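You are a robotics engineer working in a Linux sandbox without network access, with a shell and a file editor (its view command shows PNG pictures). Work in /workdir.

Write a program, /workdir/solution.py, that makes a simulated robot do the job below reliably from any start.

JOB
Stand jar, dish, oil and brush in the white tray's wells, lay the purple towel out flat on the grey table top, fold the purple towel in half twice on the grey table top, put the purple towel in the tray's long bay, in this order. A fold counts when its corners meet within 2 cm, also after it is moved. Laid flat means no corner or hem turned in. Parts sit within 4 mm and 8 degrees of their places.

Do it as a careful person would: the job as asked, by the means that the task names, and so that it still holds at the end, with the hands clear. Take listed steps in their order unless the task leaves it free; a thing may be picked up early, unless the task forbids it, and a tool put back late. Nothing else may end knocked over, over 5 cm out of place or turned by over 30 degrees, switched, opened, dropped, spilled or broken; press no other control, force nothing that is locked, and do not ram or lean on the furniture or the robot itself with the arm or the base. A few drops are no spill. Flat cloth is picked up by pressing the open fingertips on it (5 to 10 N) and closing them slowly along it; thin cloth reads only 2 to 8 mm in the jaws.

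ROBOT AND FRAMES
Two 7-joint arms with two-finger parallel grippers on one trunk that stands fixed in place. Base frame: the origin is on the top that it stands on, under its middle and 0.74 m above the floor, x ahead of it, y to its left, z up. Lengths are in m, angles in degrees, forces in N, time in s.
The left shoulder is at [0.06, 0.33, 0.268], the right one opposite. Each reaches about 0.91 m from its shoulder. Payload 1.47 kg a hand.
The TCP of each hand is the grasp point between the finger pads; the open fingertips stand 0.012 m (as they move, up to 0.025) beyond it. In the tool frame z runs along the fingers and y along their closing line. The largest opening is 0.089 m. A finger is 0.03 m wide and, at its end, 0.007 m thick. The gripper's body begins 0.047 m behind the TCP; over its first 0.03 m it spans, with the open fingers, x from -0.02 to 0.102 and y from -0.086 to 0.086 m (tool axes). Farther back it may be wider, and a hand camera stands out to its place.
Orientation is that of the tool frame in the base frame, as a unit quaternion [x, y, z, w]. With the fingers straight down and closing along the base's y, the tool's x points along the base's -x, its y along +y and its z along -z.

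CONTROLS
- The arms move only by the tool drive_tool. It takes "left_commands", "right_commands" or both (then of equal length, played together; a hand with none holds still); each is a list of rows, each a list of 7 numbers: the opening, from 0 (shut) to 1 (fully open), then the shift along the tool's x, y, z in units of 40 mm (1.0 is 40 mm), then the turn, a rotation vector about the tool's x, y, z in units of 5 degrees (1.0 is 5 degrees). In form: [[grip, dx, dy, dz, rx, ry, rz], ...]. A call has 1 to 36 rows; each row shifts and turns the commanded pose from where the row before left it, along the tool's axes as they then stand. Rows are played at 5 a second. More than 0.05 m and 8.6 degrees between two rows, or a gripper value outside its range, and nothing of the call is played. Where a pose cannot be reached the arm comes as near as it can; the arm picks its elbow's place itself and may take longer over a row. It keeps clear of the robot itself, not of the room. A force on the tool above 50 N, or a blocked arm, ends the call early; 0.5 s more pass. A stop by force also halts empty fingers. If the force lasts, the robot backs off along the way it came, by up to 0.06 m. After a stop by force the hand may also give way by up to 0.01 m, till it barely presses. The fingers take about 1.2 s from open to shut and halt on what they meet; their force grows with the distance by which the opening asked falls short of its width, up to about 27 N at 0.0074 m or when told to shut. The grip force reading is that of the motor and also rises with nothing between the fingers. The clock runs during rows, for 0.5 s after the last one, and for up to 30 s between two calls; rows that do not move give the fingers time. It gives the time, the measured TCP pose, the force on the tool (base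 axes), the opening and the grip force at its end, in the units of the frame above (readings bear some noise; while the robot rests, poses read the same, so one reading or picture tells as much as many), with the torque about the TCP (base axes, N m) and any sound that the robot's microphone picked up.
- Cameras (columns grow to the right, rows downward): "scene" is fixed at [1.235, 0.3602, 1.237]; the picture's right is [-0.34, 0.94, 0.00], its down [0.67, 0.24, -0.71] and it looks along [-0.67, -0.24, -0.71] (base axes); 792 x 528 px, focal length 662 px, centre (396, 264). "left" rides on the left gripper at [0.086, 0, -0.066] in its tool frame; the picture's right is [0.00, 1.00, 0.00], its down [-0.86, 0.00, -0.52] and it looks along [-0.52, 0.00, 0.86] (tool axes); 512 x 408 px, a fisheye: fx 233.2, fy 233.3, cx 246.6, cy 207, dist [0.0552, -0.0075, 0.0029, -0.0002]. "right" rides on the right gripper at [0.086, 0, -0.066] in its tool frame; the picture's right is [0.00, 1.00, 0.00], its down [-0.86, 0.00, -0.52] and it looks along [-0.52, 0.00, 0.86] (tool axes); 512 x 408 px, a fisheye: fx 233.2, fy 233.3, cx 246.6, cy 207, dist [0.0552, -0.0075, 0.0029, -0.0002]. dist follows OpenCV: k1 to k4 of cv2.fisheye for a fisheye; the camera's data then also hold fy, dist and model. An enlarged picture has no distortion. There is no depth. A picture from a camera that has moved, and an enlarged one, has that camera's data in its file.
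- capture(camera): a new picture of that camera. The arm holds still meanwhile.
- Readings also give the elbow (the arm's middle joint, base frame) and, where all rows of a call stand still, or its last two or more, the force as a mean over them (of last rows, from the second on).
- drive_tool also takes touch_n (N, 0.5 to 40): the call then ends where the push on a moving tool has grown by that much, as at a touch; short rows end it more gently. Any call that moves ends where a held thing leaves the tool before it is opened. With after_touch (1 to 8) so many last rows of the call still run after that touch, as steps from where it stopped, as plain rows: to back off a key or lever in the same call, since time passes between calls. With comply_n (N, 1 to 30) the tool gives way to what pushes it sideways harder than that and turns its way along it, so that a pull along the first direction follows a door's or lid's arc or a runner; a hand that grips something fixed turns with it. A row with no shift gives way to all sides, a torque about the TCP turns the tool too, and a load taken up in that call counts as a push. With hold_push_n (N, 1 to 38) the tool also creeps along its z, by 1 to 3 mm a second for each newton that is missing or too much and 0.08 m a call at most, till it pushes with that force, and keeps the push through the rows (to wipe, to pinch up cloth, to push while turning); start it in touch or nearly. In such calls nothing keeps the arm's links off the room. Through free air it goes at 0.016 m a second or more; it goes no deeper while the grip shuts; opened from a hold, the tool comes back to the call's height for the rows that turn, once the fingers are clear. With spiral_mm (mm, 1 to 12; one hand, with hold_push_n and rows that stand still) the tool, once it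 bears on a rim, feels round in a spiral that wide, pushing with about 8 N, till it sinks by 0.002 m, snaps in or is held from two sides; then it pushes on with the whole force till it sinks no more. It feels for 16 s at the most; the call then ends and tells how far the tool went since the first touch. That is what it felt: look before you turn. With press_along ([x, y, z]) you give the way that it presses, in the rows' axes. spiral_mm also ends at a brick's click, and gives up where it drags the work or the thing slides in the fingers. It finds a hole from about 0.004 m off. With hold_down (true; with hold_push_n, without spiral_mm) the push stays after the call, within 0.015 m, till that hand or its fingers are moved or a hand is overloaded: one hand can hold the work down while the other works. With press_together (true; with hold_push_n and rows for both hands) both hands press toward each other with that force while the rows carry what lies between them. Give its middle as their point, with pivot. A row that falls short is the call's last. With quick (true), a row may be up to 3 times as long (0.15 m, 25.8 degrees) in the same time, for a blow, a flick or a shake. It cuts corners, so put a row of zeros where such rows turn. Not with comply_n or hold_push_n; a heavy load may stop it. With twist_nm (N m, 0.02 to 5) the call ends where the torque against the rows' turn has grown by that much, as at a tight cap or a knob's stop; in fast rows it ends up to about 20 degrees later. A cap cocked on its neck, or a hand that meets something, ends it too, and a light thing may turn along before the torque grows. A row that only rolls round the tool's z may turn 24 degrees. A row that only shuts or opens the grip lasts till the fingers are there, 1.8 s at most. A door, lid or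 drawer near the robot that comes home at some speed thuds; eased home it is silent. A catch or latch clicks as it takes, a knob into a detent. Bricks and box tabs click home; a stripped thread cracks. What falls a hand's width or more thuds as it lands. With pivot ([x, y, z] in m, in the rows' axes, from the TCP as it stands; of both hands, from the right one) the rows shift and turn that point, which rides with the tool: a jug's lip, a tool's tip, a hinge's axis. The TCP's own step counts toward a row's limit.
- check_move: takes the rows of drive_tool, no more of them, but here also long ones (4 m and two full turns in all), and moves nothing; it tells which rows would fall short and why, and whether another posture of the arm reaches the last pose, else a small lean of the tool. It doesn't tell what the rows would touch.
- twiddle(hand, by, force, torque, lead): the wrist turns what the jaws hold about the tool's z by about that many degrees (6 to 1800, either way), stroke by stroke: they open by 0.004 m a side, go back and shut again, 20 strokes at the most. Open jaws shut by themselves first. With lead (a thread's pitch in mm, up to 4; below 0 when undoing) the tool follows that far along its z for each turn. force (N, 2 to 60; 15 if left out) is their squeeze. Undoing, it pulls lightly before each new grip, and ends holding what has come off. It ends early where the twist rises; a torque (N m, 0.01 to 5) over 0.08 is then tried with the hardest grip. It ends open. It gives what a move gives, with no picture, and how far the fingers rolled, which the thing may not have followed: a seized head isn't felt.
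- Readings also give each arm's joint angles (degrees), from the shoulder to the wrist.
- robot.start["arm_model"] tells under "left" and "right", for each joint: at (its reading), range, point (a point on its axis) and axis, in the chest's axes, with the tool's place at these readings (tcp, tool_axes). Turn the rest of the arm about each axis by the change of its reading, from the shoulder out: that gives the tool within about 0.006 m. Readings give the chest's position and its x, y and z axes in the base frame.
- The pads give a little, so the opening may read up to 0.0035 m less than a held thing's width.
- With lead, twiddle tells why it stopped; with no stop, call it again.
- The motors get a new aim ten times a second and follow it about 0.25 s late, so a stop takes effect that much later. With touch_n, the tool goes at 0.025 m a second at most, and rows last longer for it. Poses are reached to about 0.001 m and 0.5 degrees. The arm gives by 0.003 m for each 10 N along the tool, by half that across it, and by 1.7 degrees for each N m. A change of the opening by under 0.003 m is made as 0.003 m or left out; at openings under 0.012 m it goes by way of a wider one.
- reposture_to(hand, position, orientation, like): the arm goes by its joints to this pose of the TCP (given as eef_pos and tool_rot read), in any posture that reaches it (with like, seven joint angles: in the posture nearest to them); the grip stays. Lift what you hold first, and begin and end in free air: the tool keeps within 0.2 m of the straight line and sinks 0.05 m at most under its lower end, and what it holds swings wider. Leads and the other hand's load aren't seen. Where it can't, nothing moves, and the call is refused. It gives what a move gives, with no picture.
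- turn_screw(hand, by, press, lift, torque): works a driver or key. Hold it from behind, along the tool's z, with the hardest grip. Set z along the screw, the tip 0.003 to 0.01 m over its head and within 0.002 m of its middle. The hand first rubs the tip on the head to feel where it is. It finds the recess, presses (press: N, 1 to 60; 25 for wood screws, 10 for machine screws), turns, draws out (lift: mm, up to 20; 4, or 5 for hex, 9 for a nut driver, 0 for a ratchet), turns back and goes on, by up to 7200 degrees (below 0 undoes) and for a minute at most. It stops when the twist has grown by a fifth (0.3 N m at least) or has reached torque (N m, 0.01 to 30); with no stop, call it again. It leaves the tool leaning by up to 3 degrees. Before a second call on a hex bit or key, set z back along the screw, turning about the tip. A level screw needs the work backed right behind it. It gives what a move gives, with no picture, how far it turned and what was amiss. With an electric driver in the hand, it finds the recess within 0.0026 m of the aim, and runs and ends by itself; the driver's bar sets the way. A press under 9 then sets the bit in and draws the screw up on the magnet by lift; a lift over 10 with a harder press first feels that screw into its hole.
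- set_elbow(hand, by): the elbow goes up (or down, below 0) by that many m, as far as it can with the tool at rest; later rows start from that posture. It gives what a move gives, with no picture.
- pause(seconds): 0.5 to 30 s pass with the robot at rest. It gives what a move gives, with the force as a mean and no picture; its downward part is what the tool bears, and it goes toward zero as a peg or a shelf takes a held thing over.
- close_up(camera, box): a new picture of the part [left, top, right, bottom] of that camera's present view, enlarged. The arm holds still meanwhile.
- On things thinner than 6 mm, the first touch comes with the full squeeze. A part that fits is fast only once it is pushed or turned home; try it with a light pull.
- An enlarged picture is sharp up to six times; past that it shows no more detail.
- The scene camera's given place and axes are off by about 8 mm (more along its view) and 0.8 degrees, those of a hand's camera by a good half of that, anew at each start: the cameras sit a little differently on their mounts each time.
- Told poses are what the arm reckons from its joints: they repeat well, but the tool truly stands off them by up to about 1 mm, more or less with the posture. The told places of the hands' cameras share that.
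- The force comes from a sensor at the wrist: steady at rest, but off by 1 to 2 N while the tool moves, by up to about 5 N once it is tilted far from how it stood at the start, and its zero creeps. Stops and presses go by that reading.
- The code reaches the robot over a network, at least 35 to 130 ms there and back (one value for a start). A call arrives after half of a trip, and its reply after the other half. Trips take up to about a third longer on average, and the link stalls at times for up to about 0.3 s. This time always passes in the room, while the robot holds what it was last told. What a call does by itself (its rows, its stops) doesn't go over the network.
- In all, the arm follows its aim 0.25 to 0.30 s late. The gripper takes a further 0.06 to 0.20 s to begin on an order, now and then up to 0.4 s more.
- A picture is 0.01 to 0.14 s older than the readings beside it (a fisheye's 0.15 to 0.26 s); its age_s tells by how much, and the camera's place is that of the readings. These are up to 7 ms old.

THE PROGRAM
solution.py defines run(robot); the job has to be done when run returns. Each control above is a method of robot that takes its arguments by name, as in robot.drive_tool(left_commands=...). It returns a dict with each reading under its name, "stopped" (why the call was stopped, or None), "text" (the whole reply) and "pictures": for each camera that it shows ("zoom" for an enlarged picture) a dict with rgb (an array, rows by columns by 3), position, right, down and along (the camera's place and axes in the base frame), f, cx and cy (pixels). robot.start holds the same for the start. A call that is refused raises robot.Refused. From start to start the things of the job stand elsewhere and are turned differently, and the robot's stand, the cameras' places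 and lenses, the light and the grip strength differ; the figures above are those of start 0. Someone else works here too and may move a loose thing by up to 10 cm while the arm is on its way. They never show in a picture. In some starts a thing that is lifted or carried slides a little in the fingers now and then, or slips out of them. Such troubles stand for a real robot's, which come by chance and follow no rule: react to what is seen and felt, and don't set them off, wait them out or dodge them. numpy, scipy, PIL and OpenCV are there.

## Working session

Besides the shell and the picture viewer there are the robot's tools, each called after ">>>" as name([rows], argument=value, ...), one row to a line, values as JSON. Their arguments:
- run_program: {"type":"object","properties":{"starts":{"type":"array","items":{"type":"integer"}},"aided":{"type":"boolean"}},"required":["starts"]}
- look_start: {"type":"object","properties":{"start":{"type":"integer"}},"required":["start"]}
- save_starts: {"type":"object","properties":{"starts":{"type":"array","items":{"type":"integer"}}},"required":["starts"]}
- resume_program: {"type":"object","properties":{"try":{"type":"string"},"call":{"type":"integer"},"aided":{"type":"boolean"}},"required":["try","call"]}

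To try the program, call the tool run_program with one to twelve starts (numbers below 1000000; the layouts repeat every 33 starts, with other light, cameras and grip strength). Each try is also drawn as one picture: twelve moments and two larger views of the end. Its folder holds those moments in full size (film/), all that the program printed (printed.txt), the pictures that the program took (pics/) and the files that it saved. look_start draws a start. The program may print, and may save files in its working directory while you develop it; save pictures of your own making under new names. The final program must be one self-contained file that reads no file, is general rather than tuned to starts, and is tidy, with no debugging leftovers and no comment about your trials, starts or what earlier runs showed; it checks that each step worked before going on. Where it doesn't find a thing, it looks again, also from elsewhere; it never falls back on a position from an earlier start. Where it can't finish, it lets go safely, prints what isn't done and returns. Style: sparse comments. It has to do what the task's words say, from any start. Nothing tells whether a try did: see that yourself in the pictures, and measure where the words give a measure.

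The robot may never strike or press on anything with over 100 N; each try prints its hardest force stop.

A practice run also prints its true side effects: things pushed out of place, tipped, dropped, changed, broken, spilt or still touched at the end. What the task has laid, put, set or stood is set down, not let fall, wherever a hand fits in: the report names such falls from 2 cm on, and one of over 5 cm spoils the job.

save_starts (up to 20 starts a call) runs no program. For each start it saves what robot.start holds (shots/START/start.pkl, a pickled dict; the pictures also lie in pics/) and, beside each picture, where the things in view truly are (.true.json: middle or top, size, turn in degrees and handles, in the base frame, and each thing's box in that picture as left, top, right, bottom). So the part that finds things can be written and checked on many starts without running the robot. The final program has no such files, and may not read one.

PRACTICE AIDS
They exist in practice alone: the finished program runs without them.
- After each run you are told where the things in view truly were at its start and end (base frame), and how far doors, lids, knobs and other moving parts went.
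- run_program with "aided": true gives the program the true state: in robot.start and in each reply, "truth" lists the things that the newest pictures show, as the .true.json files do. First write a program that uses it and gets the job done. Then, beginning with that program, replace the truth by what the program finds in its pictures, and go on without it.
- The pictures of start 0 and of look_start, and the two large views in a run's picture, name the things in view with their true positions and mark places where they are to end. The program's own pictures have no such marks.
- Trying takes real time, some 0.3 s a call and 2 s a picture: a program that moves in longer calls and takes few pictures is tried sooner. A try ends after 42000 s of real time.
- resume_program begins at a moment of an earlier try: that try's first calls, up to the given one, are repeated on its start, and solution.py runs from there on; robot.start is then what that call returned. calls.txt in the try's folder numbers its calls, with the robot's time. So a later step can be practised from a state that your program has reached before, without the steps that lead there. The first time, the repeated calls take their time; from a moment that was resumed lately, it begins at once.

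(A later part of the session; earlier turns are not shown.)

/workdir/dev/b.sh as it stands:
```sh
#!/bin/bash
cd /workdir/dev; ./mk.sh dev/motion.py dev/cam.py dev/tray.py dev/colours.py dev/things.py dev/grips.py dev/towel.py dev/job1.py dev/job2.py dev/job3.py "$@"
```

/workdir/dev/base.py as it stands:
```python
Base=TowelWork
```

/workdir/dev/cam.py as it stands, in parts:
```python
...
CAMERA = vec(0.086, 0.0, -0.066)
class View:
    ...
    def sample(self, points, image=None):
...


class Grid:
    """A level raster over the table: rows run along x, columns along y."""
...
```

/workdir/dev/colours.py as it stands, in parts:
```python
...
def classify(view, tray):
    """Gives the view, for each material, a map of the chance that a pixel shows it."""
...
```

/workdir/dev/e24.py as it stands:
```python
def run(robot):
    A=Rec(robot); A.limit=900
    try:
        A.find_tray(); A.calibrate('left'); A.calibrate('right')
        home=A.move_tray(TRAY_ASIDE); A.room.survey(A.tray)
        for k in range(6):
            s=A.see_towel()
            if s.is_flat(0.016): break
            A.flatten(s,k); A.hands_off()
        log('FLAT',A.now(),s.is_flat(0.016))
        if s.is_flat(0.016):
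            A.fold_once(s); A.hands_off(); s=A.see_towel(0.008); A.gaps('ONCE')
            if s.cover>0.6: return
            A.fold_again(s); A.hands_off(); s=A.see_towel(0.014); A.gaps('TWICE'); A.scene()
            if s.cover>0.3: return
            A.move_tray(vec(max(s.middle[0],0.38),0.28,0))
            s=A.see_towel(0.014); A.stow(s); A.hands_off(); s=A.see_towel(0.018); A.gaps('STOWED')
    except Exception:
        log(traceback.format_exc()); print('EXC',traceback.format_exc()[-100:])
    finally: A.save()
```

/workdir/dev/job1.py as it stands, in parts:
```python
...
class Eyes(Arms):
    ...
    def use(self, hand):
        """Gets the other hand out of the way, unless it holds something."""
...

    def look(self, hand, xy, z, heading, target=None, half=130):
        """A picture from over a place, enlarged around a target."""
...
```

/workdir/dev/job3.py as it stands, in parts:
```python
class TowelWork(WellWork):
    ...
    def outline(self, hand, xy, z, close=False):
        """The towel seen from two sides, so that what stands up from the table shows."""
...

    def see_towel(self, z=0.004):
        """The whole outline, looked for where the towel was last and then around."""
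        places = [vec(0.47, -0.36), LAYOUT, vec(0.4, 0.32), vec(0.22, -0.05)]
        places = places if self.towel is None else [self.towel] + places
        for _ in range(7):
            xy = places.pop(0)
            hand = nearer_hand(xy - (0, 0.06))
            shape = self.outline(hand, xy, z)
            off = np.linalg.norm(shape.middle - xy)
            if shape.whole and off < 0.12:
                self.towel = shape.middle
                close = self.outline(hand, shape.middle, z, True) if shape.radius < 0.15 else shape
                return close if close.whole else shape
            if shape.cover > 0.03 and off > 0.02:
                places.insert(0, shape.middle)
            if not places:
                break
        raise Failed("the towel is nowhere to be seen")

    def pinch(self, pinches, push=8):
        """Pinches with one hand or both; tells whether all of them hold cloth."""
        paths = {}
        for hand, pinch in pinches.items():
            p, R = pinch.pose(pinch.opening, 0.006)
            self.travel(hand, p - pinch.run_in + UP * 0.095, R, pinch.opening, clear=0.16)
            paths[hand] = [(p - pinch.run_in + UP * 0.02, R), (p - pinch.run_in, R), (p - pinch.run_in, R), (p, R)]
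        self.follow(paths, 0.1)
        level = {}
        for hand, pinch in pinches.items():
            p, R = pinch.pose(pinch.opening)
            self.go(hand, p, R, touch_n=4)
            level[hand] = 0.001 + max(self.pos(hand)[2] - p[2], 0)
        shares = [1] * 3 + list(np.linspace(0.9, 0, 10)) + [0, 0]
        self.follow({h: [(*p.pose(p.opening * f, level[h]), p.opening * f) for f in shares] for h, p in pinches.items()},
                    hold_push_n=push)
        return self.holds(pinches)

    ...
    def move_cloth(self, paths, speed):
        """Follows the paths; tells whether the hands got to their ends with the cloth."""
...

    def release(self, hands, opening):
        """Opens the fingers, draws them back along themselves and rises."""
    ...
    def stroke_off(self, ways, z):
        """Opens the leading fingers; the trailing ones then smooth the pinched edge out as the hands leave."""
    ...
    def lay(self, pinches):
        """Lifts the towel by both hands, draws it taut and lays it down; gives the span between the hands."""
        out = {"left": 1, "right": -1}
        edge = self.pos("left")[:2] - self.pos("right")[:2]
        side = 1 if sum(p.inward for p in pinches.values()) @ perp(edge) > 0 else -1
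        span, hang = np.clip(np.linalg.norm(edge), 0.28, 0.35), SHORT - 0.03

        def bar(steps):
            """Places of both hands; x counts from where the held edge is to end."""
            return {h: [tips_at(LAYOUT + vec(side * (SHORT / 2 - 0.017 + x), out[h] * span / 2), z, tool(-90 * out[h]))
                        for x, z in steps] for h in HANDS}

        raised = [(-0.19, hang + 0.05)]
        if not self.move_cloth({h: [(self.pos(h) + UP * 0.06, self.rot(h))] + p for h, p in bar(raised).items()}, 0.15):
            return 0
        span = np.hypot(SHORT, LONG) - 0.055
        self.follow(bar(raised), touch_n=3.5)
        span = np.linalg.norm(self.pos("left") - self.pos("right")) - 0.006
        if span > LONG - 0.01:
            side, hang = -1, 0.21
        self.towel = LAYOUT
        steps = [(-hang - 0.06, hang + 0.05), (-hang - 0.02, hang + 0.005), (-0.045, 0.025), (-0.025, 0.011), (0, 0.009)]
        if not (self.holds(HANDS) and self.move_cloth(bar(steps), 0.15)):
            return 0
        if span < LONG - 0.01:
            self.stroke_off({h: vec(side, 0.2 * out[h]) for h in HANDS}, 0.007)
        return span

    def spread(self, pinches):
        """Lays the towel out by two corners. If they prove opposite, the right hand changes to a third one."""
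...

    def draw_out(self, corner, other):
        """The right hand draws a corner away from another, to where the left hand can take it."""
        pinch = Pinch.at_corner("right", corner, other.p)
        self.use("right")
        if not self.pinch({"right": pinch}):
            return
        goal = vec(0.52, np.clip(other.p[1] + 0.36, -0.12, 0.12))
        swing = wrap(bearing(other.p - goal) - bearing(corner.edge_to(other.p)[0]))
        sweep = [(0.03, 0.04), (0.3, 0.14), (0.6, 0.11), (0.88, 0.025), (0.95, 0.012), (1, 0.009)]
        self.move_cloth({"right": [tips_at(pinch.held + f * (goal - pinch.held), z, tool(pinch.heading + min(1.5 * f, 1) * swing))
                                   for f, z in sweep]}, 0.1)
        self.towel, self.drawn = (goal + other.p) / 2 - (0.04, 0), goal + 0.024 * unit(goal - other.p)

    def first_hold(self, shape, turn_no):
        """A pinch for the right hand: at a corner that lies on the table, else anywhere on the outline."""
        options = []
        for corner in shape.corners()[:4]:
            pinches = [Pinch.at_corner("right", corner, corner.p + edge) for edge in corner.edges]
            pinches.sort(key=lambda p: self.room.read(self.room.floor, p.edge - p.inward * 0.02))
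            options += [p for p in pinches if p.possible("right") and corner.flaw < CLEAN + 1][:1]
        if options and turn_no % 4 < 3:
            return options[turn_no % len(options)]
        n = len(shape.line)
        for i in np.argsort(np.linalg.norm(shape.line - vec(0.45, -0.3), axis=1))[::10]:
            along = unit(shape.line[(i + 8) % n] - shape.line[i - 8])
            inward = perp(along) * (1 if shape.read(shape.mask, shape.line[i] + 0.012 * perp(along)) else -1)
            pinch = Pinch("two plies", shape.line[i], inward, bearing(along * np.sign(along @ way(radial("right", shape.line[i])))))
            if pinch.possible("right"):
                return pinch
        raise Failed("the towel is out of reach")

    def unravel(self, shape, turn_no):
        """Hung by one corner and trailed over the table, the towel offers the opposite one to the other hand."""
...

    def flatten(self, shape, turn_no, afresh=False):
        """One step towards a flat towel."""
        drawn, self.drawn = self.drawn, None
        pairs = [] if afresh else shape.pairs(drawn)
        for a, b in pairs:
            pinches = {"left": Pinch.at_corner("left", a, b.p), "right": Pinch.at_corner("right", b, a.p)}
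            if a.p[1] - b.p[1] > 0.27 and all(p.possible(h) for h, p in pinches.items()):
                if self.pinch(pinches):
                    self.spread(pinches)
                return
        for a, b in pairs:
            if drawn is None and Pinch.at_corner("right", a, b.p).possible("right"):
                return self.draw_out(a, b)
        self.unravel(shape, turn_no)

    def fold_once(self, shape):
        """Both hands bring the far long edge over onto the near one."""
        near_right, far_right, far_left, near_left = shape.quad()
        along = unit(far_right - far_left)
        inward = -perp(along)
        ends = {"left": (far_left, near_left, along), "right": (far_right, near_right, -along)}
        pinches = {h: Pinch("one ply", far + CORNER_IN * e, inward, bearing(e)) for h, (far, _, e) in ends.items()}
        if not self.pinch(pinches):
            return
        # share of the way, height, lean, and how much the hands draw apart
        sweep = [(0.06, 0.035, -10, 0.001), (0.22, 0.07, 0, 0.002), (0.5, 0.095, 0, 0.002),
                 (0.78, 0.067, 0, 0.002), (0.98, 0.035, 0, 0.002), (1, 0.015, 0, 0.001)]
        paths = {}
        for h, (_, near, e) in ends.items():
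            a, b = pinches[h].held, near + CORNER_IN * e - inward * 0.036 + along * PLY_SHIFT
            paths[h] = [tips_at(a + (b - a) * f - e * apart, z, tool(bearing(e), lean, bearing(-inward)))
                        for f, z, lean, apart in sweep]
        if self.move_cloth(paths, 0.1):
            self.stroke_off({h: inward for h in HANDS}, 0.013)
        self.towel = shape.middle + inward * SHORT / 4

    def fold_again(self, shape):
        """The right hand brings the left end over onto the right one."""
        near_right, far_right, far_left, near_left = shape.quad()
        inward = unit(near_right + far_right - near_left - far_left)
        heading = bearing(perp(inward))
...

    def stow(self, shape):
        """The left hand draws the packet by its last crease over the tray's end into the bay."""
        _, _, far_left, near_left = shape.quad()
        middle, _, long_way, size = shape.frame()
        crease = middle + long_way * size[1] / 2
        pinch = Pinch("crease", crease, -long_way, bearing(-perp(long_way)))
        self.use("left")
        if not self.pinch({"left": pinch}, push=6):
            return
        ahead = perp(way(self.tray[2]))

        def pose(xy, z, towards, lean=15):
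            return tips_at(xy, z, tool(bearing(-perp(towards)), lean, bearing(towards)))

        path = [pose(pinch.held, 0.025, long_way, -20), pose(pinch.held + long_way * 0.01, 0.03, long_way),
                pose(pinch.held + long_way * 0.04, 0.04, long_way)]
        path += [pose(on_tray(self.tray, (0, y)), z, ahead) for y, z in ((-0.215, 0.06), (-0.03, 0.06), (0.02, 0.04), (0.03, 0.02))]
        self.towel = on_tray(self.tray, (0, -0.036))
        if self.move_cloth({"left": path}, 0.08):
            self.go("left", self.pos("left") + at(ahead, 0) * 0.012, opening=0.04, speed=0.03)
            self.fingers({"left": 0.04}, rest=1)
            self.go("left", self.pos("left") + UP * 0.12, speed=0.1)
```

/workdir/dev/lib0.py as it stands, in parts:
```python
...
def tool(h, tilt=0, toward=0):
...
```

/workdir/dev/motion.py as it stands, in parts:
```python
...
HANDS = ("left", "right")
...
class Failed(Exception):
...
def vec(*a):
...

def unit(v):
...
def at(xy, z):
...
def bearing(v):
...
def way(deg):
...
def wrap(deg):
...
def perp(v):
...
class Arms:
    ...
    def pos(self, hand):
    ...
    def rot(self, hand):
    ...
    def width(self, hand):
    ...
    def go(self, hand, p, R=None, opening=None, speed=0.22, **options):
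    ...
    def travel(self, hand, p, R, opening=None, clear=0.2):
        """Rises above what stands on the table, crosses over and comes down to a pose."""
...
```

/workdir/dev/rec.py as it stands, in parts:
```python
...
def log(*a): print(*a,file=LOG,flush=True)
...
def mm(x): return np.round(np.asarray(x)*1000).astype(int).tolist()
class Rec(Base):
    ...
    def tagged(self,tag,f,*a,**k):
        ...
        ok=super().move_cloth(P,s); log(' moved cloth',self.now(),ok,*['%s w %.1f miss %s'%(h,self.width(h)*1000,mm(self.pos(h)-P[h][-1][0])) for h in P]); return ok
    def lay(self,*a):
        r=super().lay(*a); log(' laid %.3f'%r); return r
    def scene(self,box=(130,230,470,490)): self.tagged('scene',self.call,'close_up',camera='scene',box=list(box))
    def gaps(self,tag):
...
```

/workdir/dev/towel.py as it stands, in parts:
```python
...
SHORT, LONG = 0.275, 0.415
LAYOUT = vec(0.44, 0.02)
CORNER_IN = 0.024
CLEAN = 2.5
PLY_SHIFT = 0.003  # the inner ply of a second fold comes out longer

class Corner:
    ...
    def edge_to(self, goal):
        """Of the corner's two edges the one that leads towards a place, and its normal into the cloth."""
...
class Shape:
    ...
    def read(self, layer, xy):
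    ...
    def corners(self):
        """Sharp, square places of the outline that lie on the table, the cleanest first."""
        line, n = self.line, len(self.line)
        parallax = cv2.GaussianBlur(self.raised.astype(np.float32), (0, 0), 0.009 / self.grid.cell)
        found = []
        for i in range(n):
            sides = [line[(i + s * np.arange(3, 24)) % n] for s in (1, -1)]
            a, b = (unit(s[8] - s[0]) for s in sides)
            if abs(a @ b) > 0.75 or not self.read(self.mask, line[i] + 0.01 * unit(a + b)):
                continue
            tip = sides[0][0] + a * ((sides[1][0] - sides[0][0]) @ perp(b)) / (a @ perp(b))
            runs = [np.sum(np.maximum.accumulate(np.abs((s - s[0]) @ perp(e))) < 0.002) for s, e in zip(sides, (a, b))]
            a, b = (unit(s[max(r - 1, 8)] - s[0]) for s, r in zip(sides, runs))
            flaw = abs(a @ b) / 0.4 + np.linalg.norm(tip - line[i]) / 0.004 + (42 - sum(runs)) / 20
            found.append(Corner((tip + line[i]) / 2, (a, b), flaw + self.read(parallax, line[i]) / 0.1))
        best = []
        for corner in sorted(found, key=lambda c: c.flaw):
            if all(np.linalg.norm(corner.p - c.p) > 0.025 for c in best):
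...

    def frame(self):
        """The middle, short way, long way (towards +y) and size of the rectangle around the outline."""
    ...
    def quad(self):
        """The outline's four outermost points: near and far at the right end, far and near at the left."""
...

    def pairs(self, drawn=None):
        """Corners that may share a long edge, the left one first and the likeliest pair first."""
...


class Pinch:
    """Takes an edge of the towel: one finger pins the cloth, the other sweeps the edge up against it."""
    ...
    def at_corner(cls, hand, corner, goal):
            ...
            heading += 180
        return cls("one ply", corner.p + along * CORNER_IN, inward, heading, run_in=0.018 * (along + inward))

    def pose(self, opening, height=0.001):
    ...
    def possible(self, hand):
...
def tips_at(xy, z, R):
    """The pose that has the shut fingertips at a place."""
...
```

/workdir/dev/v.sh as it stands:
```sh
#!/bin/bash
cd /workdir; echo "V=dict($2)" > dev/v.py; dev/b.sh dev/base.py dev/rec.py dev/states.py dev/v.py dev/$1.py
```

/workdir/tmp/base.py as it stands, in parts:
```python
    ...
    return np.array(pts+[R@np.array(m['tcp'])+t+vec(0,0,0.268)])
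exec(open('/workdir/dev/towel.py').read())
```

View /workdir/tmp/a.jpg

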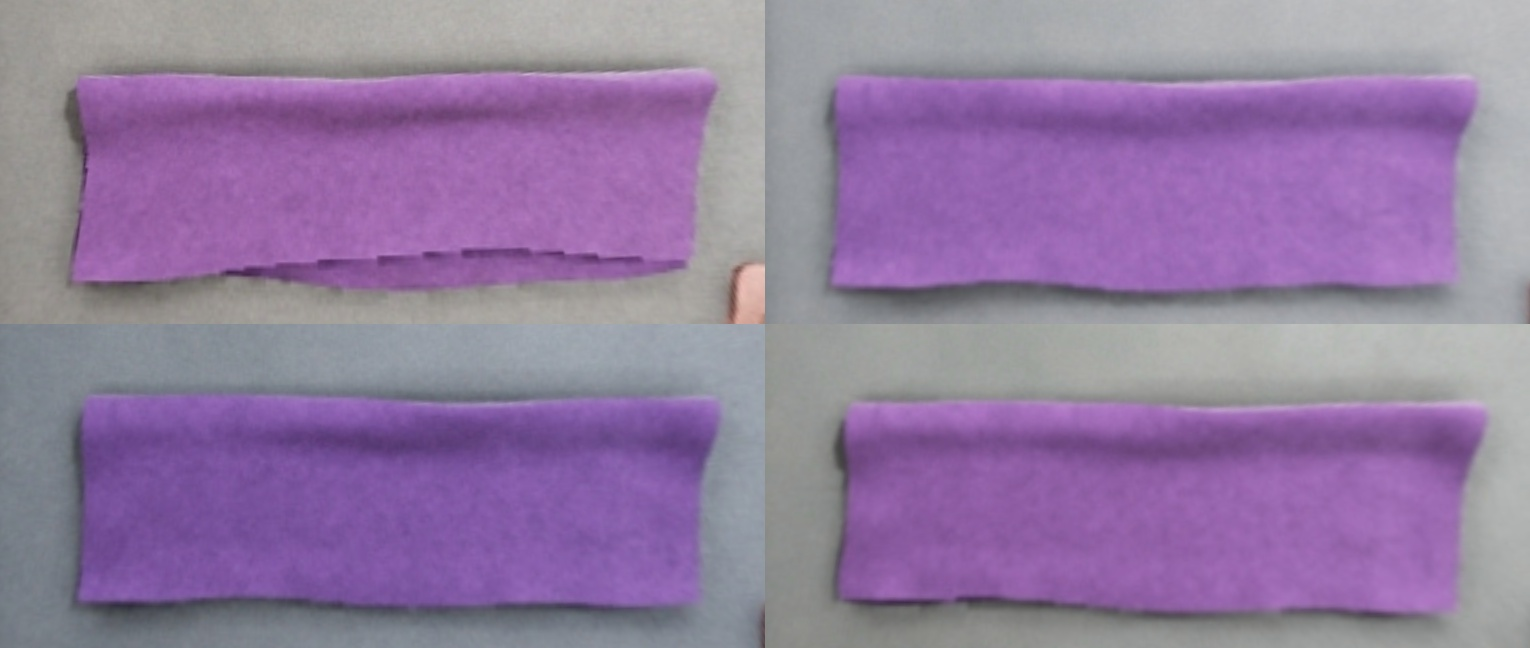

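```bash
cd /workdir; cat dev/colours.py; sed -n 1,200p dev/grips.py | grep -n "class Room" -A48; grep -n "TABLE\s*=" dev/*.py | head -3; sed -n 1,22p dev/tray.py
```

```text
# ---------------------------------------------------------------- colours

# Shades of each material against the table's grey: log red/green, log blue/green, log brightness, their spreads.
SHADES = {
    "table": [(0, 0, 0.02, .016, .014, .13), (0.01, 0, -0.5, .025, .02, .35)],
    "white": [(0.12, -0.06, 0.1, .05, .02, .2), (0.05, -0.03, 0.3, .03, .02, .13)],
    "board": [(0.26, -0.05, 0.05, .06, .018, .25), (0.20, -0.03, 0.24, .03, .014, .1)],
    "towel": [(0.32, 0.42, -0.6, .09, .13, .5), (0.37, 0.51, -0.13, .04, .06, .16)],
    "black": [(0.18, -0.05, -1.7, .1, .11, .27), (0.05, -0.03, -1.45, .045, .04, .33)],
    "gold": [(0.34, -0.55, -0.75, .035, .06, .22), (0.34, -0.43, -0.4, .11, .07, .22)],
    "glare": [(0.11, -0.26, 0.35, .03, .08, .13)],
    "blue": [(-0.12, 0.15, -0.2, .05, .03, .18), (-0.01, 0.11, -0.13, .06, .028, .16)],
    "amber": [(0.49, -0.85, -0.6, .09, .17, .23), (0.33, -1.06, -0.22, .05, .1, .13), (0.25, -0.8, -0.05, .045, .15, .14)],
    "copper": [(0.47, -0.24, -0.64, .04, .033, .19), (0.53, -0.2, -0.42, .12, .03, .19), (0.33, -0.15, -0.37, .06, .035, .3)],
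    "bristle": [(0.21, 0.02, -0.05, .04, .022, .25), (0.14, 0.01, 0.3, .03, .017, .12)],
}


def tints(rgb):
    r, g, b = np.moveaxis(np.log(np.asarray(rgb, np.float32) + 12), -1, 0)
    return np.stack([r - g, b - g, (r + g + b) / 3], -1)


def table_grey(view, tray):
    points = Grid(TABLE[0], TABLE[1], 0.006).points(0)
    bare = view.sees(points, 3) & ~view.behind_hand(points)
    bare &= (np.abs(off_tray(tray, points)) > TRAY_HALF + 0.01).any(-1)
    tint = tints(view.sample(points))[bare]
    tint = tint[(np.abs(tint[:, :2]) < 0.17).all(1) & (tint[:, 2] > 3.8)]
    return np.median(tint, axis=0) if len(tint) > 30 else vec(0, 0, 4.9)


def classify(view, tray):
    """Gives the view, for each material, a map of the chance that a pixel shows it."""
    tint = (tints(cv2.GaussianBlur(view.rgb, (0, 0), 0.8)) - table_grey(view, tray)).astype(np.float32)
    like = {}
    for name, shades in SHADES.items():
        like[name] = sum((1 + (((tint - s[:3]) / s[3:]) ** 2).sum(-1) / 8) ** -5.5 / s[3:].prod()
                         for s in np.array(shades, np.float32)) / len(shades)
    total = sum(like.values())
    view.purple = np.minimum(tint[..., 0] / 0.36, tint[..., 1] / 0.48)
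    view.chance = {name: (x / total).astype(np.float32) for name, x in like.items()}
    spots = view.on_plane(np.dstack(np.indices(total.shape)[::-1]), TRAY_TOP)
    over_tray = (np.abs(off_tray(tray, spots)) < TRAY_HALF).all(-1)
    view.chance["china"] = np.where(over_tray, 0.5 * view.chance["white"], view.chance["white"])
    return view
27:class Room:
28-    """What a hand has to keep clear of."""
29-
30-    grid = Grid(TABLE[0], TABLE[1], 0.004)
31-
32-    def __init__(self):
33-        self.board = np.zeros(self.grid.shape, bool)
34-        self.cloth = np.zeros(self.grid.shape, bool)
35-        self.things = {name: Thing(name) for name in WELLS}
36-
37-    def learn(self, views):
38-        for mask, material, z in ((self.board, "board", BOARD_TOP), (self.cloth, "towel", 0.015)):
39-            points = self.grid.points(z)
40-            seen = [v.sees(points, 2) & ~v.behind_hand(points) for v in views]
41-            votes = sum(v.sample(points, v.chance[material]) * s for v, s in zip(views, seen))
42-            mask[sum(seen) > 0] = (votes > 0.45 * sum(seen))[sum(seen) > 0]
43-            mask[:] = ndimage.binary_opening(mask, iterations=2)
44-        self.board[:] = filled_hull(self.board)
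45-
46-    def survey(self, tray):
47-        """Prepares the heights of what lies flat, and the distances from the towel's edge."""
48-        spots = off_tray(tray, self.grid.points(0))
49-        self.floor = BOARD_TOP * ndimage.binary_dilation(self.board)
50-        self.floor[(np.abs(spots) < TRAY_HALF + 0.004).all(-1)] = TRAY_TOP
51-        self.floor[((spots > BAY[0] + 0.004) & (spots < BAY[1] - 0.004)).all(-1)] = BAY_FLOOR
52-        self.off_cloth = self.grid.cell * (ndimage.distance_transform_edt(~self.cloth) if self.cloth.any() else 99)
53-        self.off_cloth = self.off_cloth - self.grid.cell * ndimage.distance_transform_edt(self.cloth)
54-
55-    def read(self, layer, points):
56-        j, i = np.moveaxis(np.round(self.grid.cells(points)).astype(int), -1, 0)
57-        return layer[i.clip(0, layer.shape[0] - 1), j.clip(0, layer.shape[1] - 1)]
58-
59-    def above_floor(self, points):
60-        return (points[..., 2] - self.read(self.floor, points)).min(-1)
61-
62-    def gaps(self, points, but=None):
63-        """How far these points stay from anything rigid, and from the towel."""
64-        rigid = [np.linalg.norm(points[..., :2] - s, axis=-1) - np.where(points[..., 2] < 0.02, 0.065, 0.052)
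65-                 for s in SHOULDER.values()]
66-        rigid += [t.distance(points) for t in self.things.values() if t.foot is not None and t is not but]
67-        inside = self.read(self.off_cloth, points)
68-        soft = np.maximum(inside, points[..., 2] - np.clip(0.015 - inside, 0.015, 0.055))
69-        return np.min(rigid, axis=(0, -1)), soft.min(-1)
70-
71-
72-def filled_hull(mask):
73-    labels, n = ndimage.label(ndimage.binary_closing(mask, iterations=8))
74-    if n == 0:
75-        return mask
dev/things.py:5:TABLE = (vec(-0.16, -0.64), vec(0.615, 0.54))


# ---------------------------------------------------------------- tray

TRAY_HALF = vec(0.100, 0.175)
TRAY_TOP = 0.018
PLATE_TOP = 0.017
BAY_FLOOR = 0.004
BAY = (vec(-0.095, -0.169), vec(0.095, 0.097))
WELLS = {"jar": (-0.065, 0.133, 0.026), "dish": (-0.009, 0.133, 0.019),
         "oil": (0.036, 0.133, 0.014), "brush": (0.076, 0.133, 0.0115)}


def on_tray(pose, xy):
    """Tray coordinates (wells towards +y) to the table's; a pose is x, y and a turn."""
    xy = np.asarray(xy, float)
    return pose[:2] + xy[..., :1] * way(pose[2]) + xy[..., 1:2] * perp(way(pose[2]))


def off_tray(pose, xy):
    d = np.asarray(xy, float)[..., :2] - pose[:2]
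    return np.stack([d @ way(pose[2]), d @ perp(way(pose[2]))], -1)
```

```bash
cd /workdir; cp dev/job3.py dev/job3_old52.py; python3 - <<'E'
import re
p='dev/job3.py'; s=open(p).read()
def cut(s,a,b,new):
    i=s.index(a); j=s.index(b,i); return s[:i]+new+s[j:]
s=s.replace('''    def pinch(self, pinches, push=8):
        """Pinches with one hand or both; tells whether all of them hold cloth."""
        paths = {}
        for hand, pinch in pinches.items():
''','''    def sharpen(self, hand, corner, shape):
        """Where the outermost edges at a corner cross, measured from straight above."""
        heading = 90 if hand == "right" else -90
        view = classify(self.look(hand, corner - way(heading) * CAMERA[0], 0.16, heading, at(corner, 0), 70), self.tray)
        points = Grid(corner - 0.03, corner + 0.03, 0.0005).points(shape.z)
        cloth = points[ndimage.binary_opening(view.sample(points, view.purple) > 0.5, iterations=2)]
        outward = np.array([w * np.sign(w @ (corner - shape.middle)) for w in shape.frame()[1:3]])
        beyond = (cloth[:, :2] - corner) @ outward.T
        beyond = beyond[(beyond > -0.018).all(1)].max(0, initial=-1)
        if np.abs(beyond).max() > 0.016:
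            raise Failed("the towel's corner is not where it was")
        return corner + beyond @ outward

    def pinch(self, pinches, push=8):
        """Pinches with one hand or both; tells whether all of them hold cloth."""
        paths = {}
        for hand in sorted(pinches, key=lambda h: abs(self.pos(h)[1])):
            pinch = pinches[hand]
''')
s=s.replace('''        span, hang = np.clip(np.linalg.norm(edge), 0.28, 0.35), SHORT - 0.03
''','''        span, hang = np.clip(np.linalg.norm(edge), 0.28, 0.35), SHORT - 0.03
        R = {h: tool(np.copysign(90, self.rot(h)[:2, 0] @ edge)) for h in HANDS}
''').replace("z, tool(-90 * out[h]))\n","z, R[h])\n")
s=cut(s,"    def draw_out(","    def first_hold",'''    def slide(self, shape, shift, swing):
        """Slides and turns the towel as it lies, under the right hand's fingertips."""
        lead = max(((shape.line - shape.middle) @ unit(shift)).max() - 0.07, 0)
        cloth = shape.grid.points(0)[ndimage.distance_transform_edt(shape.mask) > 0.02][:, :2]
        spot = cloth[np.argmin(np.linalg.norm(cloth - shape.middle - lead * unit(shift), axis=1))]
        heading = wrap(2 * bearing(shift) - swing - 90) / 2 + 45
        self.use("right")
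        self.travel("right", at(spot, 0.09), tool(heading), 0.08)
        self.go("right", at(spot, 0.014), touch_n=4)
        self.go("right", self.pos("right") + at(shift, 0), tool(heading + swing), speed=0.08)
        self.go("right", at(self.pos("right"), 0.16))
        self.towel = shape.middle + shift

    def draw_out(self, corner, other):
        """The left hand draws a corner away from another, which the right hand then takes; gives its pinch."""
        pinch = Pinch.at_corner("left", corner, other.p)
        self.use("left")
        if not self.pinch({"left": pinch}):
            return None
        goal = vec(0.5, other.p[1] + 0.33)
        swing = wrap(bearing(other.p - goal) - bearing(corner.edge_to(other.p)[0]))
        path = [tips_at(pinch.held + f * (goal - pinch.held), z, tool(pinch.heading + min(1.5 * f, 1) * swing))
                for f, z in ((0.03, 0.04), (0.4, 0.12), (1, 0.08))]
        self.towel = (goal + other.p) / 2
        if not self.move_cloth({"left": path}, 0.1):
            return None
        for tip in self.outline("right", other.p - (0, 0.07), 0.004).corners():
            pinch = Pinch.at_corner("right", tip, goal)
            if np.linalg.norm(tip.p - other.p) < 0.12 and tip.flaw < CLEAN + 1 and pinch.possible("right"):
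                return pinch
        return None

''')
s=cut(s,"    def flatten(","    def stow",'''    def flatten(self, shape, turn_no, afresh=False):
        """One step towards a flat towel."""
        pairs = [] if afresh else shape.pairs()
        if pairs and shape.cover < 0.6 and np.linalg.norm(HEAP_PLACE - shape.middle) > 0.1:
            a, b = pairs[0]
            return self.slide(shape, HEAP_PLACE - shape.middle, np.clip(wrap(-100 - bearing(b.p - a.p)), -45, 45))
        for a, b in pairs:
            pinches = {"left": Pinch.at_corner("left", a, b.p), "right": Pinch.at_corner("right", b, a.p)}
            apart = a.p[1] - b.p[1] > 0.27
            if (apart or b.p[1] < -0.04) and all(p.possible(h) for h, p in pinches.items()):
                pinches = pinches if apart else {"right": self.draw_out(a, b)}
                if pinches["right"] and self.pinch(pinches):
                    self.spread(pinches)
                return
        self.unravel(shape, turn_no)

    def fold_once(self, shape):
        """Both hands bring the far long edge over onto the near one."""
        near_right, far_right, far_left, near_left = (
            self.sharpen(hand, corner, shape) for hand, corner in zip(("right", "right", "left", "left"), shape.quad()))
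        along = unit(far_right - far_left)
        inward = -perp(along)
        ends = {"left": (far_left, near_left, along), "right": (far_right, near_right, -along)}
        pinches = {h: Pinch("one ply", far + CORNER_IN * e, inward, bearing(e)) for h, (far, _, e) in ends.items()}
        if not self.pinch(pinches):
            return
        # share of the way, height, lean, and how much the hands draw apart
        sweep = [(0.1, 0.03, -10, 0.001), (0.25, 0.068, 0, 0.002), (0.5, 0.092, 0, 0.002),
                 (0.78, 0.067, 0, 0.002), (0.98, 0.035, 0, 0.002), (1, 0.015, 0, 0.001)]
        paths = {}
        for h, (_, near, e) in ends.items():
            a, b = pinches[h].held, near + CORNER_IN * e - inward * 0.038 + along * PLY_SHIFT
            paths[h] = [tips_at(a + (b - a) * f - e * apart, z, tool(bearing(e), lean, bearing(-inward)))
                        for f, z, lean, apart in sweep]
        if self.move_cloth(paths, 0.1):
            self.stroke_off({h: inward for h in HANDS}, 0.013)
        self.towel = shape.middle + inward * SHORT / 4

    def fold_again(self, shape):
        """The right hand brings the left end over onto the right one."""
        _, across, long_way, _ = shape.frame()
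        right, left = (self.sharpen("right", corner, shape) for corner in shape.quad()[[0, 3]])
        pinch = Pinch("two plies", left + across * 0.035, -long_way, bearing(across))
        if not self.pinch({"right": pinch}):
            return
        a, b = pinch.held, right + across * 0.035 + long_way * 0.034
        sweep = [(0.07, 0.042, -20), (0.24, 0.112, 0), (0.5, 0.157, 20), (0.75, 0.112, 40), (0.93, 0.055, 50),
                 (1, 0.034, 50), (1, 0.022, 50)]
        path = [tips_at(a + (b - a) * f, z, tool(pinch.heading, lean, bearing(long_way))) for f, z, lean in sweep]
        self.towel = shape.middle - long_way * LONG / 4
        if self.move_cloth({"right": path}, 0.1):
            R = self.rot("right")
            upper = R[:, 1] * np.sign(R[2, 1])
            self.go("right", self.pos("right") + upper * (0.024 - self.width("right")) / 2, R, 0.024, speed=0.03)
            self.release(["right"], 0.024)

    def pat(self, shape):
        """Presses the packet's pinched corner flat."""
        _, across, long_way, _ = shape.frame()
        spot = shape.quad()[0] + across * 0.02 + long_way * 0.016
        self.travel("right", at(spot, 0.075), tool(bearing(across)), 0.012, clear=0.15)
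        self.go("right", at(spot, 0.03), touch_n=6)
        self.go("right", at(spot, 0.15), speed=0.1)

''')
open(p,'w').write(s)
p='dev/towel.py'; s=open(p).read()
s=s.replace("PLY_SHIFT = 0.003","PLY_SHIFT = 0.01").replace("CORNER_IN =","HEAP_PLACE = vec(0.45, -0.06)\nCORNER_IN =",1)
s=cut(s,"    def pairs(","        found = []\n        for a in","""    def pairs(self):
        \"\"\"Corners that may share a long edge, the left one first and the likeliest pair first.\"\"\"
        corners = [c for c in self.corners() if c.flaw < CLEAN]
""")
s=s.replace('''        return cls("one ply", corner.p + along * CORNER_IN, inward, heading, run_in=0.018 * (along + inward))
''','''        pinch = cls("one ply", corner.p + along * CORNER_IN, inward, heading, run_in=0.018 * (along + inward))
        if not pinch.possible(hand):
            pinch.lean = 4
        return pinch
''')
open(p,'w').write(s)
p='dev/rec.py'; s=open(p).read()
s=s.replace("    def lay(self,*a):","""    def sharpen(self,h,c,sh):
        r=self.tagged('corner',super().sharpen,h,c,sh); T=self.T.get('purple towel')
        if T: log(' sharp',h,mm(r),'was',mm(c-r),'true',*[mm(q-at(r,0)) for q in np.array(T['own_corners']) if np.linalg.norm(q[:2]-r)<0.04])
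        return r
    def lay(self,*a):""")
open(p,'w').write(s)
p='dev/e24.py'; s=open(p).read()
s=s.replace("A.gaps('TWICE'); A.scene()","A.gaps('TWICE'); A.pat(s); A.sharpen('right',s.quad()[0],s); A.gaps('PAT')").replace("range(6)","range(7)")
open(p,'w').write(s)
E
dev/b.sh dev/base.py dev/rec.py dev/e24.py
cat > tmp/s.sh <<'E'
#!/bin/bash
# short summary of a run
for d in /workdir/runs/$1*; do echo "== ${d##*/} w: $(grep -E '^ (pinch|moved)' $d/log.txt | sed -E 's/^ (.).*(True|False)/\1/; s/ (l|r)(eft|ight) [^w]*w ([0-9.]+)( dz -?[0-9]+| miss \[[^]]*\])/ \1\3/g' | tr -d ' ' | tr '\n' ' ')"; grep -E "^(${2:-FLAT|ONCE|TWICE|PAT|STOWED|HOME}|!!|[A-Za-z]*Error|Failed|Refused)" $d/log.txt | sed -E 's/, /,/g; s/ [0-9]+m\]/]/' | cut -c1-160; done
E
chmod +x tmp/s.sh
```

```text
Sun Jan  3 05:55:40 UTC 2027
```

>>> run_program(starts=[2,10,24,26,30,0,16,27], aided=true)

```text
start 2: the program ran to its end; ended at 421 s after 244 calls; force stops 0; side effects: none; picture: runs/054_start2/film.png
truly, at the start (base frame, m): manicure tray middle [0.451, 0.306, 0.009], turned 164.0 degrees; hand cream jar middle [0.268, -0.288, 0.025], turned 87.0 degrees; dappen dish middle [0.299, -0.407, 0.021], turned 96.0 degrees; cuticle oil bottle middle [0.247, -0.351, 0.044], turned 55.0 degrees; dust brush middle [0.174, -0.485, 0.012], turned 73.0 degrees; purple towel middle [0.473, -0.371, 0.022], its own corners [[0.4, -0.289, 0.027], [0.603, -0.349, 0.004], [0.461, -0.484, 0.003], [0.477, -0.295, 0.007]], 28% lying open; grey table top top [0.225, -0.05, 0.0], turned 90.0 degrees; tray's long bay top [0.461, 0.341, 0.004], turned 164.0 degrees; care board middle [0.263, -0.373, 0.003], turned 87.0 degrees
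truly, at the end (base frame, m): manicure tray middle [0.38, 0.279, 0.009], turned 0.0 degrees; hand cream jar middle [0.268, -0.288, 0.025], turned 87.0 degrees; dappen dish middle [0.299, -0.407, 0.021], turned 96.0 degrees; cuticle oil bottle middle [0.247, -0.351, 0.044], turned 55.0 degrees; dust brush middle [0.174, -0.485, 0.012], turned 73.0 degrees; purple towel middle [0.387, 0.222, 0.017], its own corners [[0.307, 0.15, 0.023], [0.326, 0.12, 0.019], [0.319, 0.116, 0.014], [0.324, 0.122, 0.007]], 29% lying open; grey table top top [0.225, -0.05, 0.0], turned 90.0 degrees; tray's long bay top [0.38, 0.243, 0.004], turned 0.0 degrees; care board middle [0.263, -0.373, 0.003], turned 87.0 degrees

start 10: the program ran to its end; ended at 407 s after 244 calls; force stops 0; side effects: none; picture: runs/054_start10/film.png
truly, at the start (base frame, m): manicure tray middle [0.32, 0.268, 0.009], turned -116.0 degrees; hand cream jar middle [0.272, -0.26, 0.025], turned 85.0 degrees; dappen dish middle [0.221, -0.374, 0.021], turned 59.0 degrees; cuticle oil bottle middle [0.179, -0.241, 0.013], turned 86.0 degrees; dust brush middle [0.297, -0.463, 0.044], turned -113.0 degrees; purple towel middle [0.46, -0.417, 0.022], its own corners [[0.388, -0.335, 0.027], [0.59, -0.395, 0.004], [0.448, -0.53, 0.003], [0.465, -0.341, 0.007]], 27% lying open; grey table top top [0.225, -0.05, 0.0], turned 90.0 degrees; tray's long bay top [0.287, 0.284, 0.004], turned -116.0 degrees
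truly, at the end (base frame, m): manicure tray middle [0.38, 0.28, 0.009], turned 0.0 degrees; hand cream jar middle [0.272, -0.26, 0.025], turned 85.0 degrees; dappen dish middle [0.221, -0.374, 0.021], turned 59.0 degrees; cuticle oil bottle middle [0.179, -0.241, 0.013], turned 86.0 degrees; dust brush middle [0.297, -0.463, 0.044], turned -113.0 degrees; purple towel middle [0.386, 0.239, 0.016], its own corners [[0.325, 0.139, 0.023], [0.329, 0.135, 0.018], [0.333, 0.13, 0.013], [0.337, 0.137, 0.007]], 28% lying open; grey table top top [0.225, -0.05, 0.0], turned 90.0 degrees; tray's long bay top [0.38, 0.244, 0.004], turned 0.0 degrees; care board middle [0.265, -0.345, 0.003], turned 85.0 degrees

start 24: the program ran to its end; ended at 426 s after 244 calls; force stops 0; side effects: none; picture: runs/054_start24/film.png
truly, at the start (base frame, m): manicure tray middle [0.437, 0.32, 0.009], turned -153.0 degrees; hand cream jar middle [0.212, -0.28, 0.024], turned -122.0 degrees; dappen dish middle [0.282, -0.425, 0.021], turned -115.0 degrees; cuticle oil bottle middle [0.173, -0.387, 0.013], turned 91.0 degrees; dust brush middle [0.179, -0.439, 0.012], turned -102.0 degrees; purple towel middle [0.444, -0.346, 0.022], its own corners [[0.348, -0.293, 0.027], [0.559, -0.282, 0.004], [0.471, -0.456, 0.003], [0.422, -0.273, 0.007]], 27% lying open; grey table top top [0.225, -0.05, 0.0], turned 90.0 degrees; tray's long bay top [0.42, 0.352, 0.004], turned -153.0 degrees; care board middle [0.265, -0.37, 0.003], turned 90.0 degrees
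truly, at the end (base frame, m): manicure tray middle [0.382, 0.281, 0.009], turned 0.0 degrees; hand cream jar middle [0.212, -0.28, 0.024], turned -122.0 degrees; dappen dish middle [0.282, -0.425, 0.021], turned -115.0 degrees; cuticle oil bottle middle [0.173, -0.387, 0.013], turned 91.0 degrees; dust brush middle [0.179, -0.439, 0.012], turned -102.0 degrees; purple towel middle [0.39, 0.242, 0.016], its own corners [[0.328, 0.142, 0.024], [0.333, 0.136, 0.019], [0.339, 0.135, 0.013], [0.336, 0.138, 0.007]], 27% lying open; grey table top top [0.225, -0.05, 0.0], turned 90.0 degrees; tray's long bay top [0.382, 0.245, 0.004], turned 0.0 degrees; care board middle [0.265, -0.37, 0.003], turned 90.0 degrees

start 26: the program ran to its end; ended at 426 s after 245 calls; force stops 0; side effects: none; picture: runs/054_start26/film.png
truly, at the start (base frame, m): manicure tray middle [0.39, 0.304, 0.009], turned 139.0 degrees; hand cream jar middle [0.249, -0.253, 0.025], turned -79.0 degrees; dappen dish middle [0.293, -0.378, 0.021], turned 63.0 degrees; cuticle oil bottle middle [0.226, -0.328, 0.044], turned -93.0 degrees; dust brush middle [0.232, -0.462, 0.044], turned 169.0 degrees; purple towel middle [0.482, -0.296, 0.022], its own corners [[0.407, -0.216, 0.027], [0.611, -0.27, 0.004], [0.474, -0.409, 0.003], [0.484, -0.22, 0.007]], 27% lying open; grey table top top [0.225, -0.05, 0.0], turned 90.0 degrees; tray's long bay top [0.413, 0.331, 0.004], turned 139.0 degrees; care board middle [0.254, -0.372, 0.003], turned 90.0 degrees
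truly, at the end (base frame, m): manicure tray middle [0.392, 0.279, 0.009], turned 0.0 degrees; hand cream jar middle [0.249, -0.253, 0.025], turned -79.0 degrees; dappen dish middle [0.293, -0.378, 0.021], turned 63.0 degrees; cuticle oil bottle middle [0.226, -0.328, 0.044], turned -93.0 degrees; dust brush middle [0.232, -0.462, 0.044], turned 169.0 degrees; purple towel middle [0.396, 0.232, 0.016], its own corners [[0.335, 0.139, 0.026], [0.329, 0.129, 0.01], [0.349, 0.121, 0.013], [0.34, 0.129, 0.007]], 28% lying open; grey table top top [0.225, -0.05, 0.0], turned 90.0 degrees; tray's long bay top [0.392, 0.243, 0.004], turned 0.0 degrees; care board middle [0.254, -0.372, 0.003], turned 90.0 degrees

start 30: the program ran to its end; ended at 447 s after 269 calls; force stops 0; side effects: none; picture: runs/054_start30/film.png
truly, at the start (base frame, m): manicure tray middle [0.414, 0.279, 0.009], turned 159.0 degrees; hand cream jar middle [0.209, -0.308, 0.023], turned -163.0 degrees; dappen dish middle [0.316, -0.461, 0.02], turned 130.0 degrees; cuticle oil bottle middle [0.36, -0.35, 0.013], turned 83.0 degrees; dust brush middle [0.179, -0.484, 0.013], turned -63.0 degrees; purple towel middle [0.491, -0.334, 0.022], its own corners [[0.407, -0.263, 0.027], [0.616, -0.292, 0.004], [0.496, -0.447, 0.003], [0.484, -0.258, 0.007]], 27% lying open; grey table top top [0.225, -0.05, 0.0], turned 90.0 degrees; tray's long bay top [0.427, 0.313, 0.004], turned 159.0 degrees; care board middle [0.265, -0.37, 0.003], turned 90.0 degrees
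truly, at the end (base frame, m): manicure tray middle [0.38, 0.28, 0.009], turned 0.0 degrees; hand cream jar middle [0.209, -0.308, 0.023], turned -163.0 degrees; dappen dish middle [0.316, -0.461, 0.02], turned 130.0 degrees; cuticle oil bottle middle [0.36, -0.35, 0.013], turned 83.0 degrees; dust brush middle [0.179, -0.484, 0.013], turned -63.0 degrees; purple towel middle [0.376, 0.236, 0.016], its own corners [[0.298, 0.146, 0.03], [0.311, 0.132, 0.017], [0.303, 0.147, 0.012], [0.306, 0.149, 0.007]], 27% lying open; grey table top top [0.225, -0.05, 0.0], turned 90.0 degrees; tray's long bay top [0.38, 0.244, 0.004], turned 0.0 degrees; care board middle [0.265, -0.37, 0.003], turned 90.0 degrees

start 0: the program ran to its end; ended at 436 s after 244 calls; force stops 0; side effects: none; picture: runs/054_start0/film.png
truly, at the start (base frame, m): manicure tray middle [0.312, 0.238, 0.009], turned -98.0 degrees; hand cream jar middle [0.237, -0.255, 0.024], turned 22.0 degrees; dappen dish middle [0.228, -0.388, 0.02], turned -107.0 degrees; cuticle oil bottle middle [0.316, -0.495, 0.044], turned 0.0 degrees; dust brush middle [0.199, -0.51, 0.013], turned -85.0 degrees; purple towel middle [0.48, -0.365, 0.022], its own corners [[0.4, -0.291, 0.027], [0.607, -0.33, 0.004], [0.48, -0.478, 0.003], [0.477, -0.289, 0.007]], 27% lying open; grey table top top [0.225, -0.05, 0.0], turned 90.0 degrees; tray's long bay top [0.276, 0.243, 0.004], turned -98.0 degrees
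truly, at the end (base frame, m): manicure tray middle [0.379, 0.278, 0.009], turned 0.0 degrees; hand cream jar middle [0.237, -0.255, 0.024], turned 22.0 degrees; dappen dish middle [0.228, -0.388, 0.02], turned -107.0 degrees; cuticle oil bottle middle [0.316, -0.495, 0.044], turned 0.0 degrees; dust brush middle [0.199, -0.51, 0.013], turned -85.0 degrees; purple towel middle [0.381, 0.232, 0.016], its own corners [[0.306, 0.15, 0.024], [0.316, 0.138, 0.022], [0.318, 0.126, 0.014], [0.318, 0.129, 0.007]], 28% lying open; grey table top top [0.225, -0.05, 0.0], turned 90.0 degrees; tray's long bay top [0.379, 0.242, 0.004], turned 0.0 degrees; care board middle [0.279, -0.385, 0.003], turned 93.0 degrees

start 16: the program ran to its end; ended at 440 s after 244 calls; force stops 0; side effects: none; picture: runs/054_start16/film.png
truly, at the start (base frame, m): manicure tray middle [0.358, 0.274, 0.009], turned -3.0 degrees; hand cream jar middle [0.298, -0.252, 0.025], turned 14.0 degrees; dappen dish middle [0.228, -0.389, 0.02], turned 1.0 degrees; cuticle oil bottle middle [0.245, -0.446, 0.044], turned -143.0 degrees; dust brush middle [0.224, -0.29, 0.044], turned 95.0 degrees; purple towel middle [0.458, -0.433, 0.022], its own corners [[0.394, -0.344, 0.027], [0.59, -0.423, 0.004], [0.436, -0.544, 0.003], [0.47, -0.358, 0.007]], 27% lying open; grey table top top [0.225, -0.05, 0.0], turned 90.0 degrees; tray's long bay top [0.355, 0.238, 0.004], turned -3.0 degrees; care board middle [0.276, -0.356, 0.003], turned 97.0 degrees
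truly, at the end (base frame, m): manicure tray middle [0.381, 0.28, 0.009], turned 0.0 degrees; hand cream jar middle [0.298, -0.252, 0.025], turned 14.0 degrees; dappen dish middle [0.228, -0.389, 0.02], turned 1.0 degrees; cuticle oil bottle middle [0.245, -0.446, 0.044], turned -143.0 degrees; dust brush middle [0.224, -0.29, 0.044], turned 95.0 degrees; purple towel middle [0.384, 0.232, 0.016], its own corners [[0.319, 0.129, 0.03], [0.33, 0.117, 0.016], [0.319, 0.136, 0.013], [0.324, 0.139, 0.007]], 27% lying open; grey table top top [0.225, -0.05, 0.0], turned 90.0 degrees; tray's long bay top [0.381, 0.244, 0.004], turned 0.0 degrees; care board middle [0.276, -0.356, 0.003], turned 97.0 degrees

start 27: the program ran to its end; ended at 320 s after 188 calls; force stops 0; side effects: none; picture: runs/054_start27/film.png
truly, at the start (base frame, m): manicure tray middle [0.314, 0.195, 0.009], turned -82.0 degrees; hand cream jar middle [0.247, -0.271, 0.025], turned 167.0 degrees; dappen dish middle [0.221, -0.358, 0.019], turned 116.0 degrees; cuticle oil bottle middle [0.307, -0.391, 0.044], turned -162.0 degrees; dust brush middle [0.304, -0.503, 0.038], turned 114.0 degrees; purple towel middle [0.44, -0.302, 0.022], its own corners [[0.355, -0.234, 0.027], [0.565, -0.258, 0.004], [0.448, -0.415, 0.003], [0.432, -0.226, 0.007]], 27% lying open; grey table top top [0.225, -0.05, 0.0], turned 90.0 degrees; tray's long bay top [0.278, 0.19, 0.004], turned -82.0 degrees; care board middle [0.277, -0.352, 0.003], turned 81.0 degrees
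truly, at the end (base frame, m): manicure tray middle [0.407, 0.421, 0.009], turned -90.0 degrees; hand cream jar middle [0.247, -0.271, 0.025], turned 167.0 degrees; dappen dish middle [0.221, -0.358, 0.019], turned 116.0 degrees; cuticle oil bottle middle [0.307, -0.391, 0.044], turned -162.0 degrees; dust brush middle [0.304, -0.503, 0.038], turned 114.0 degrees; purple towel middle [0.378, -0.088, 0.012], its own corners [[0.321, -0.189, 0.027], [0.333, -0.201, 0.014], [0.317, -0.19, 0.009], [0.322, -0.187, 0.003]], 27% lying open; grey table top top [0.225, -0.05, 0.0], turned 90.0 degrees; tray's long bay top [0.371, 0.421, 0.004], turned -90.0 degrees; care board middle [0.277, -0.352, 0.003], turned 81.0 degrees
truly, parts that move: pink order box inner wall turns from 90 (shut) to 0 (open) degrees: -0 at the start, -0 to -0 on the way, -0 at the end
EXC "the towel's corner is not where it was")
<run_path>.Failed: the towel's corner is not where it was
```

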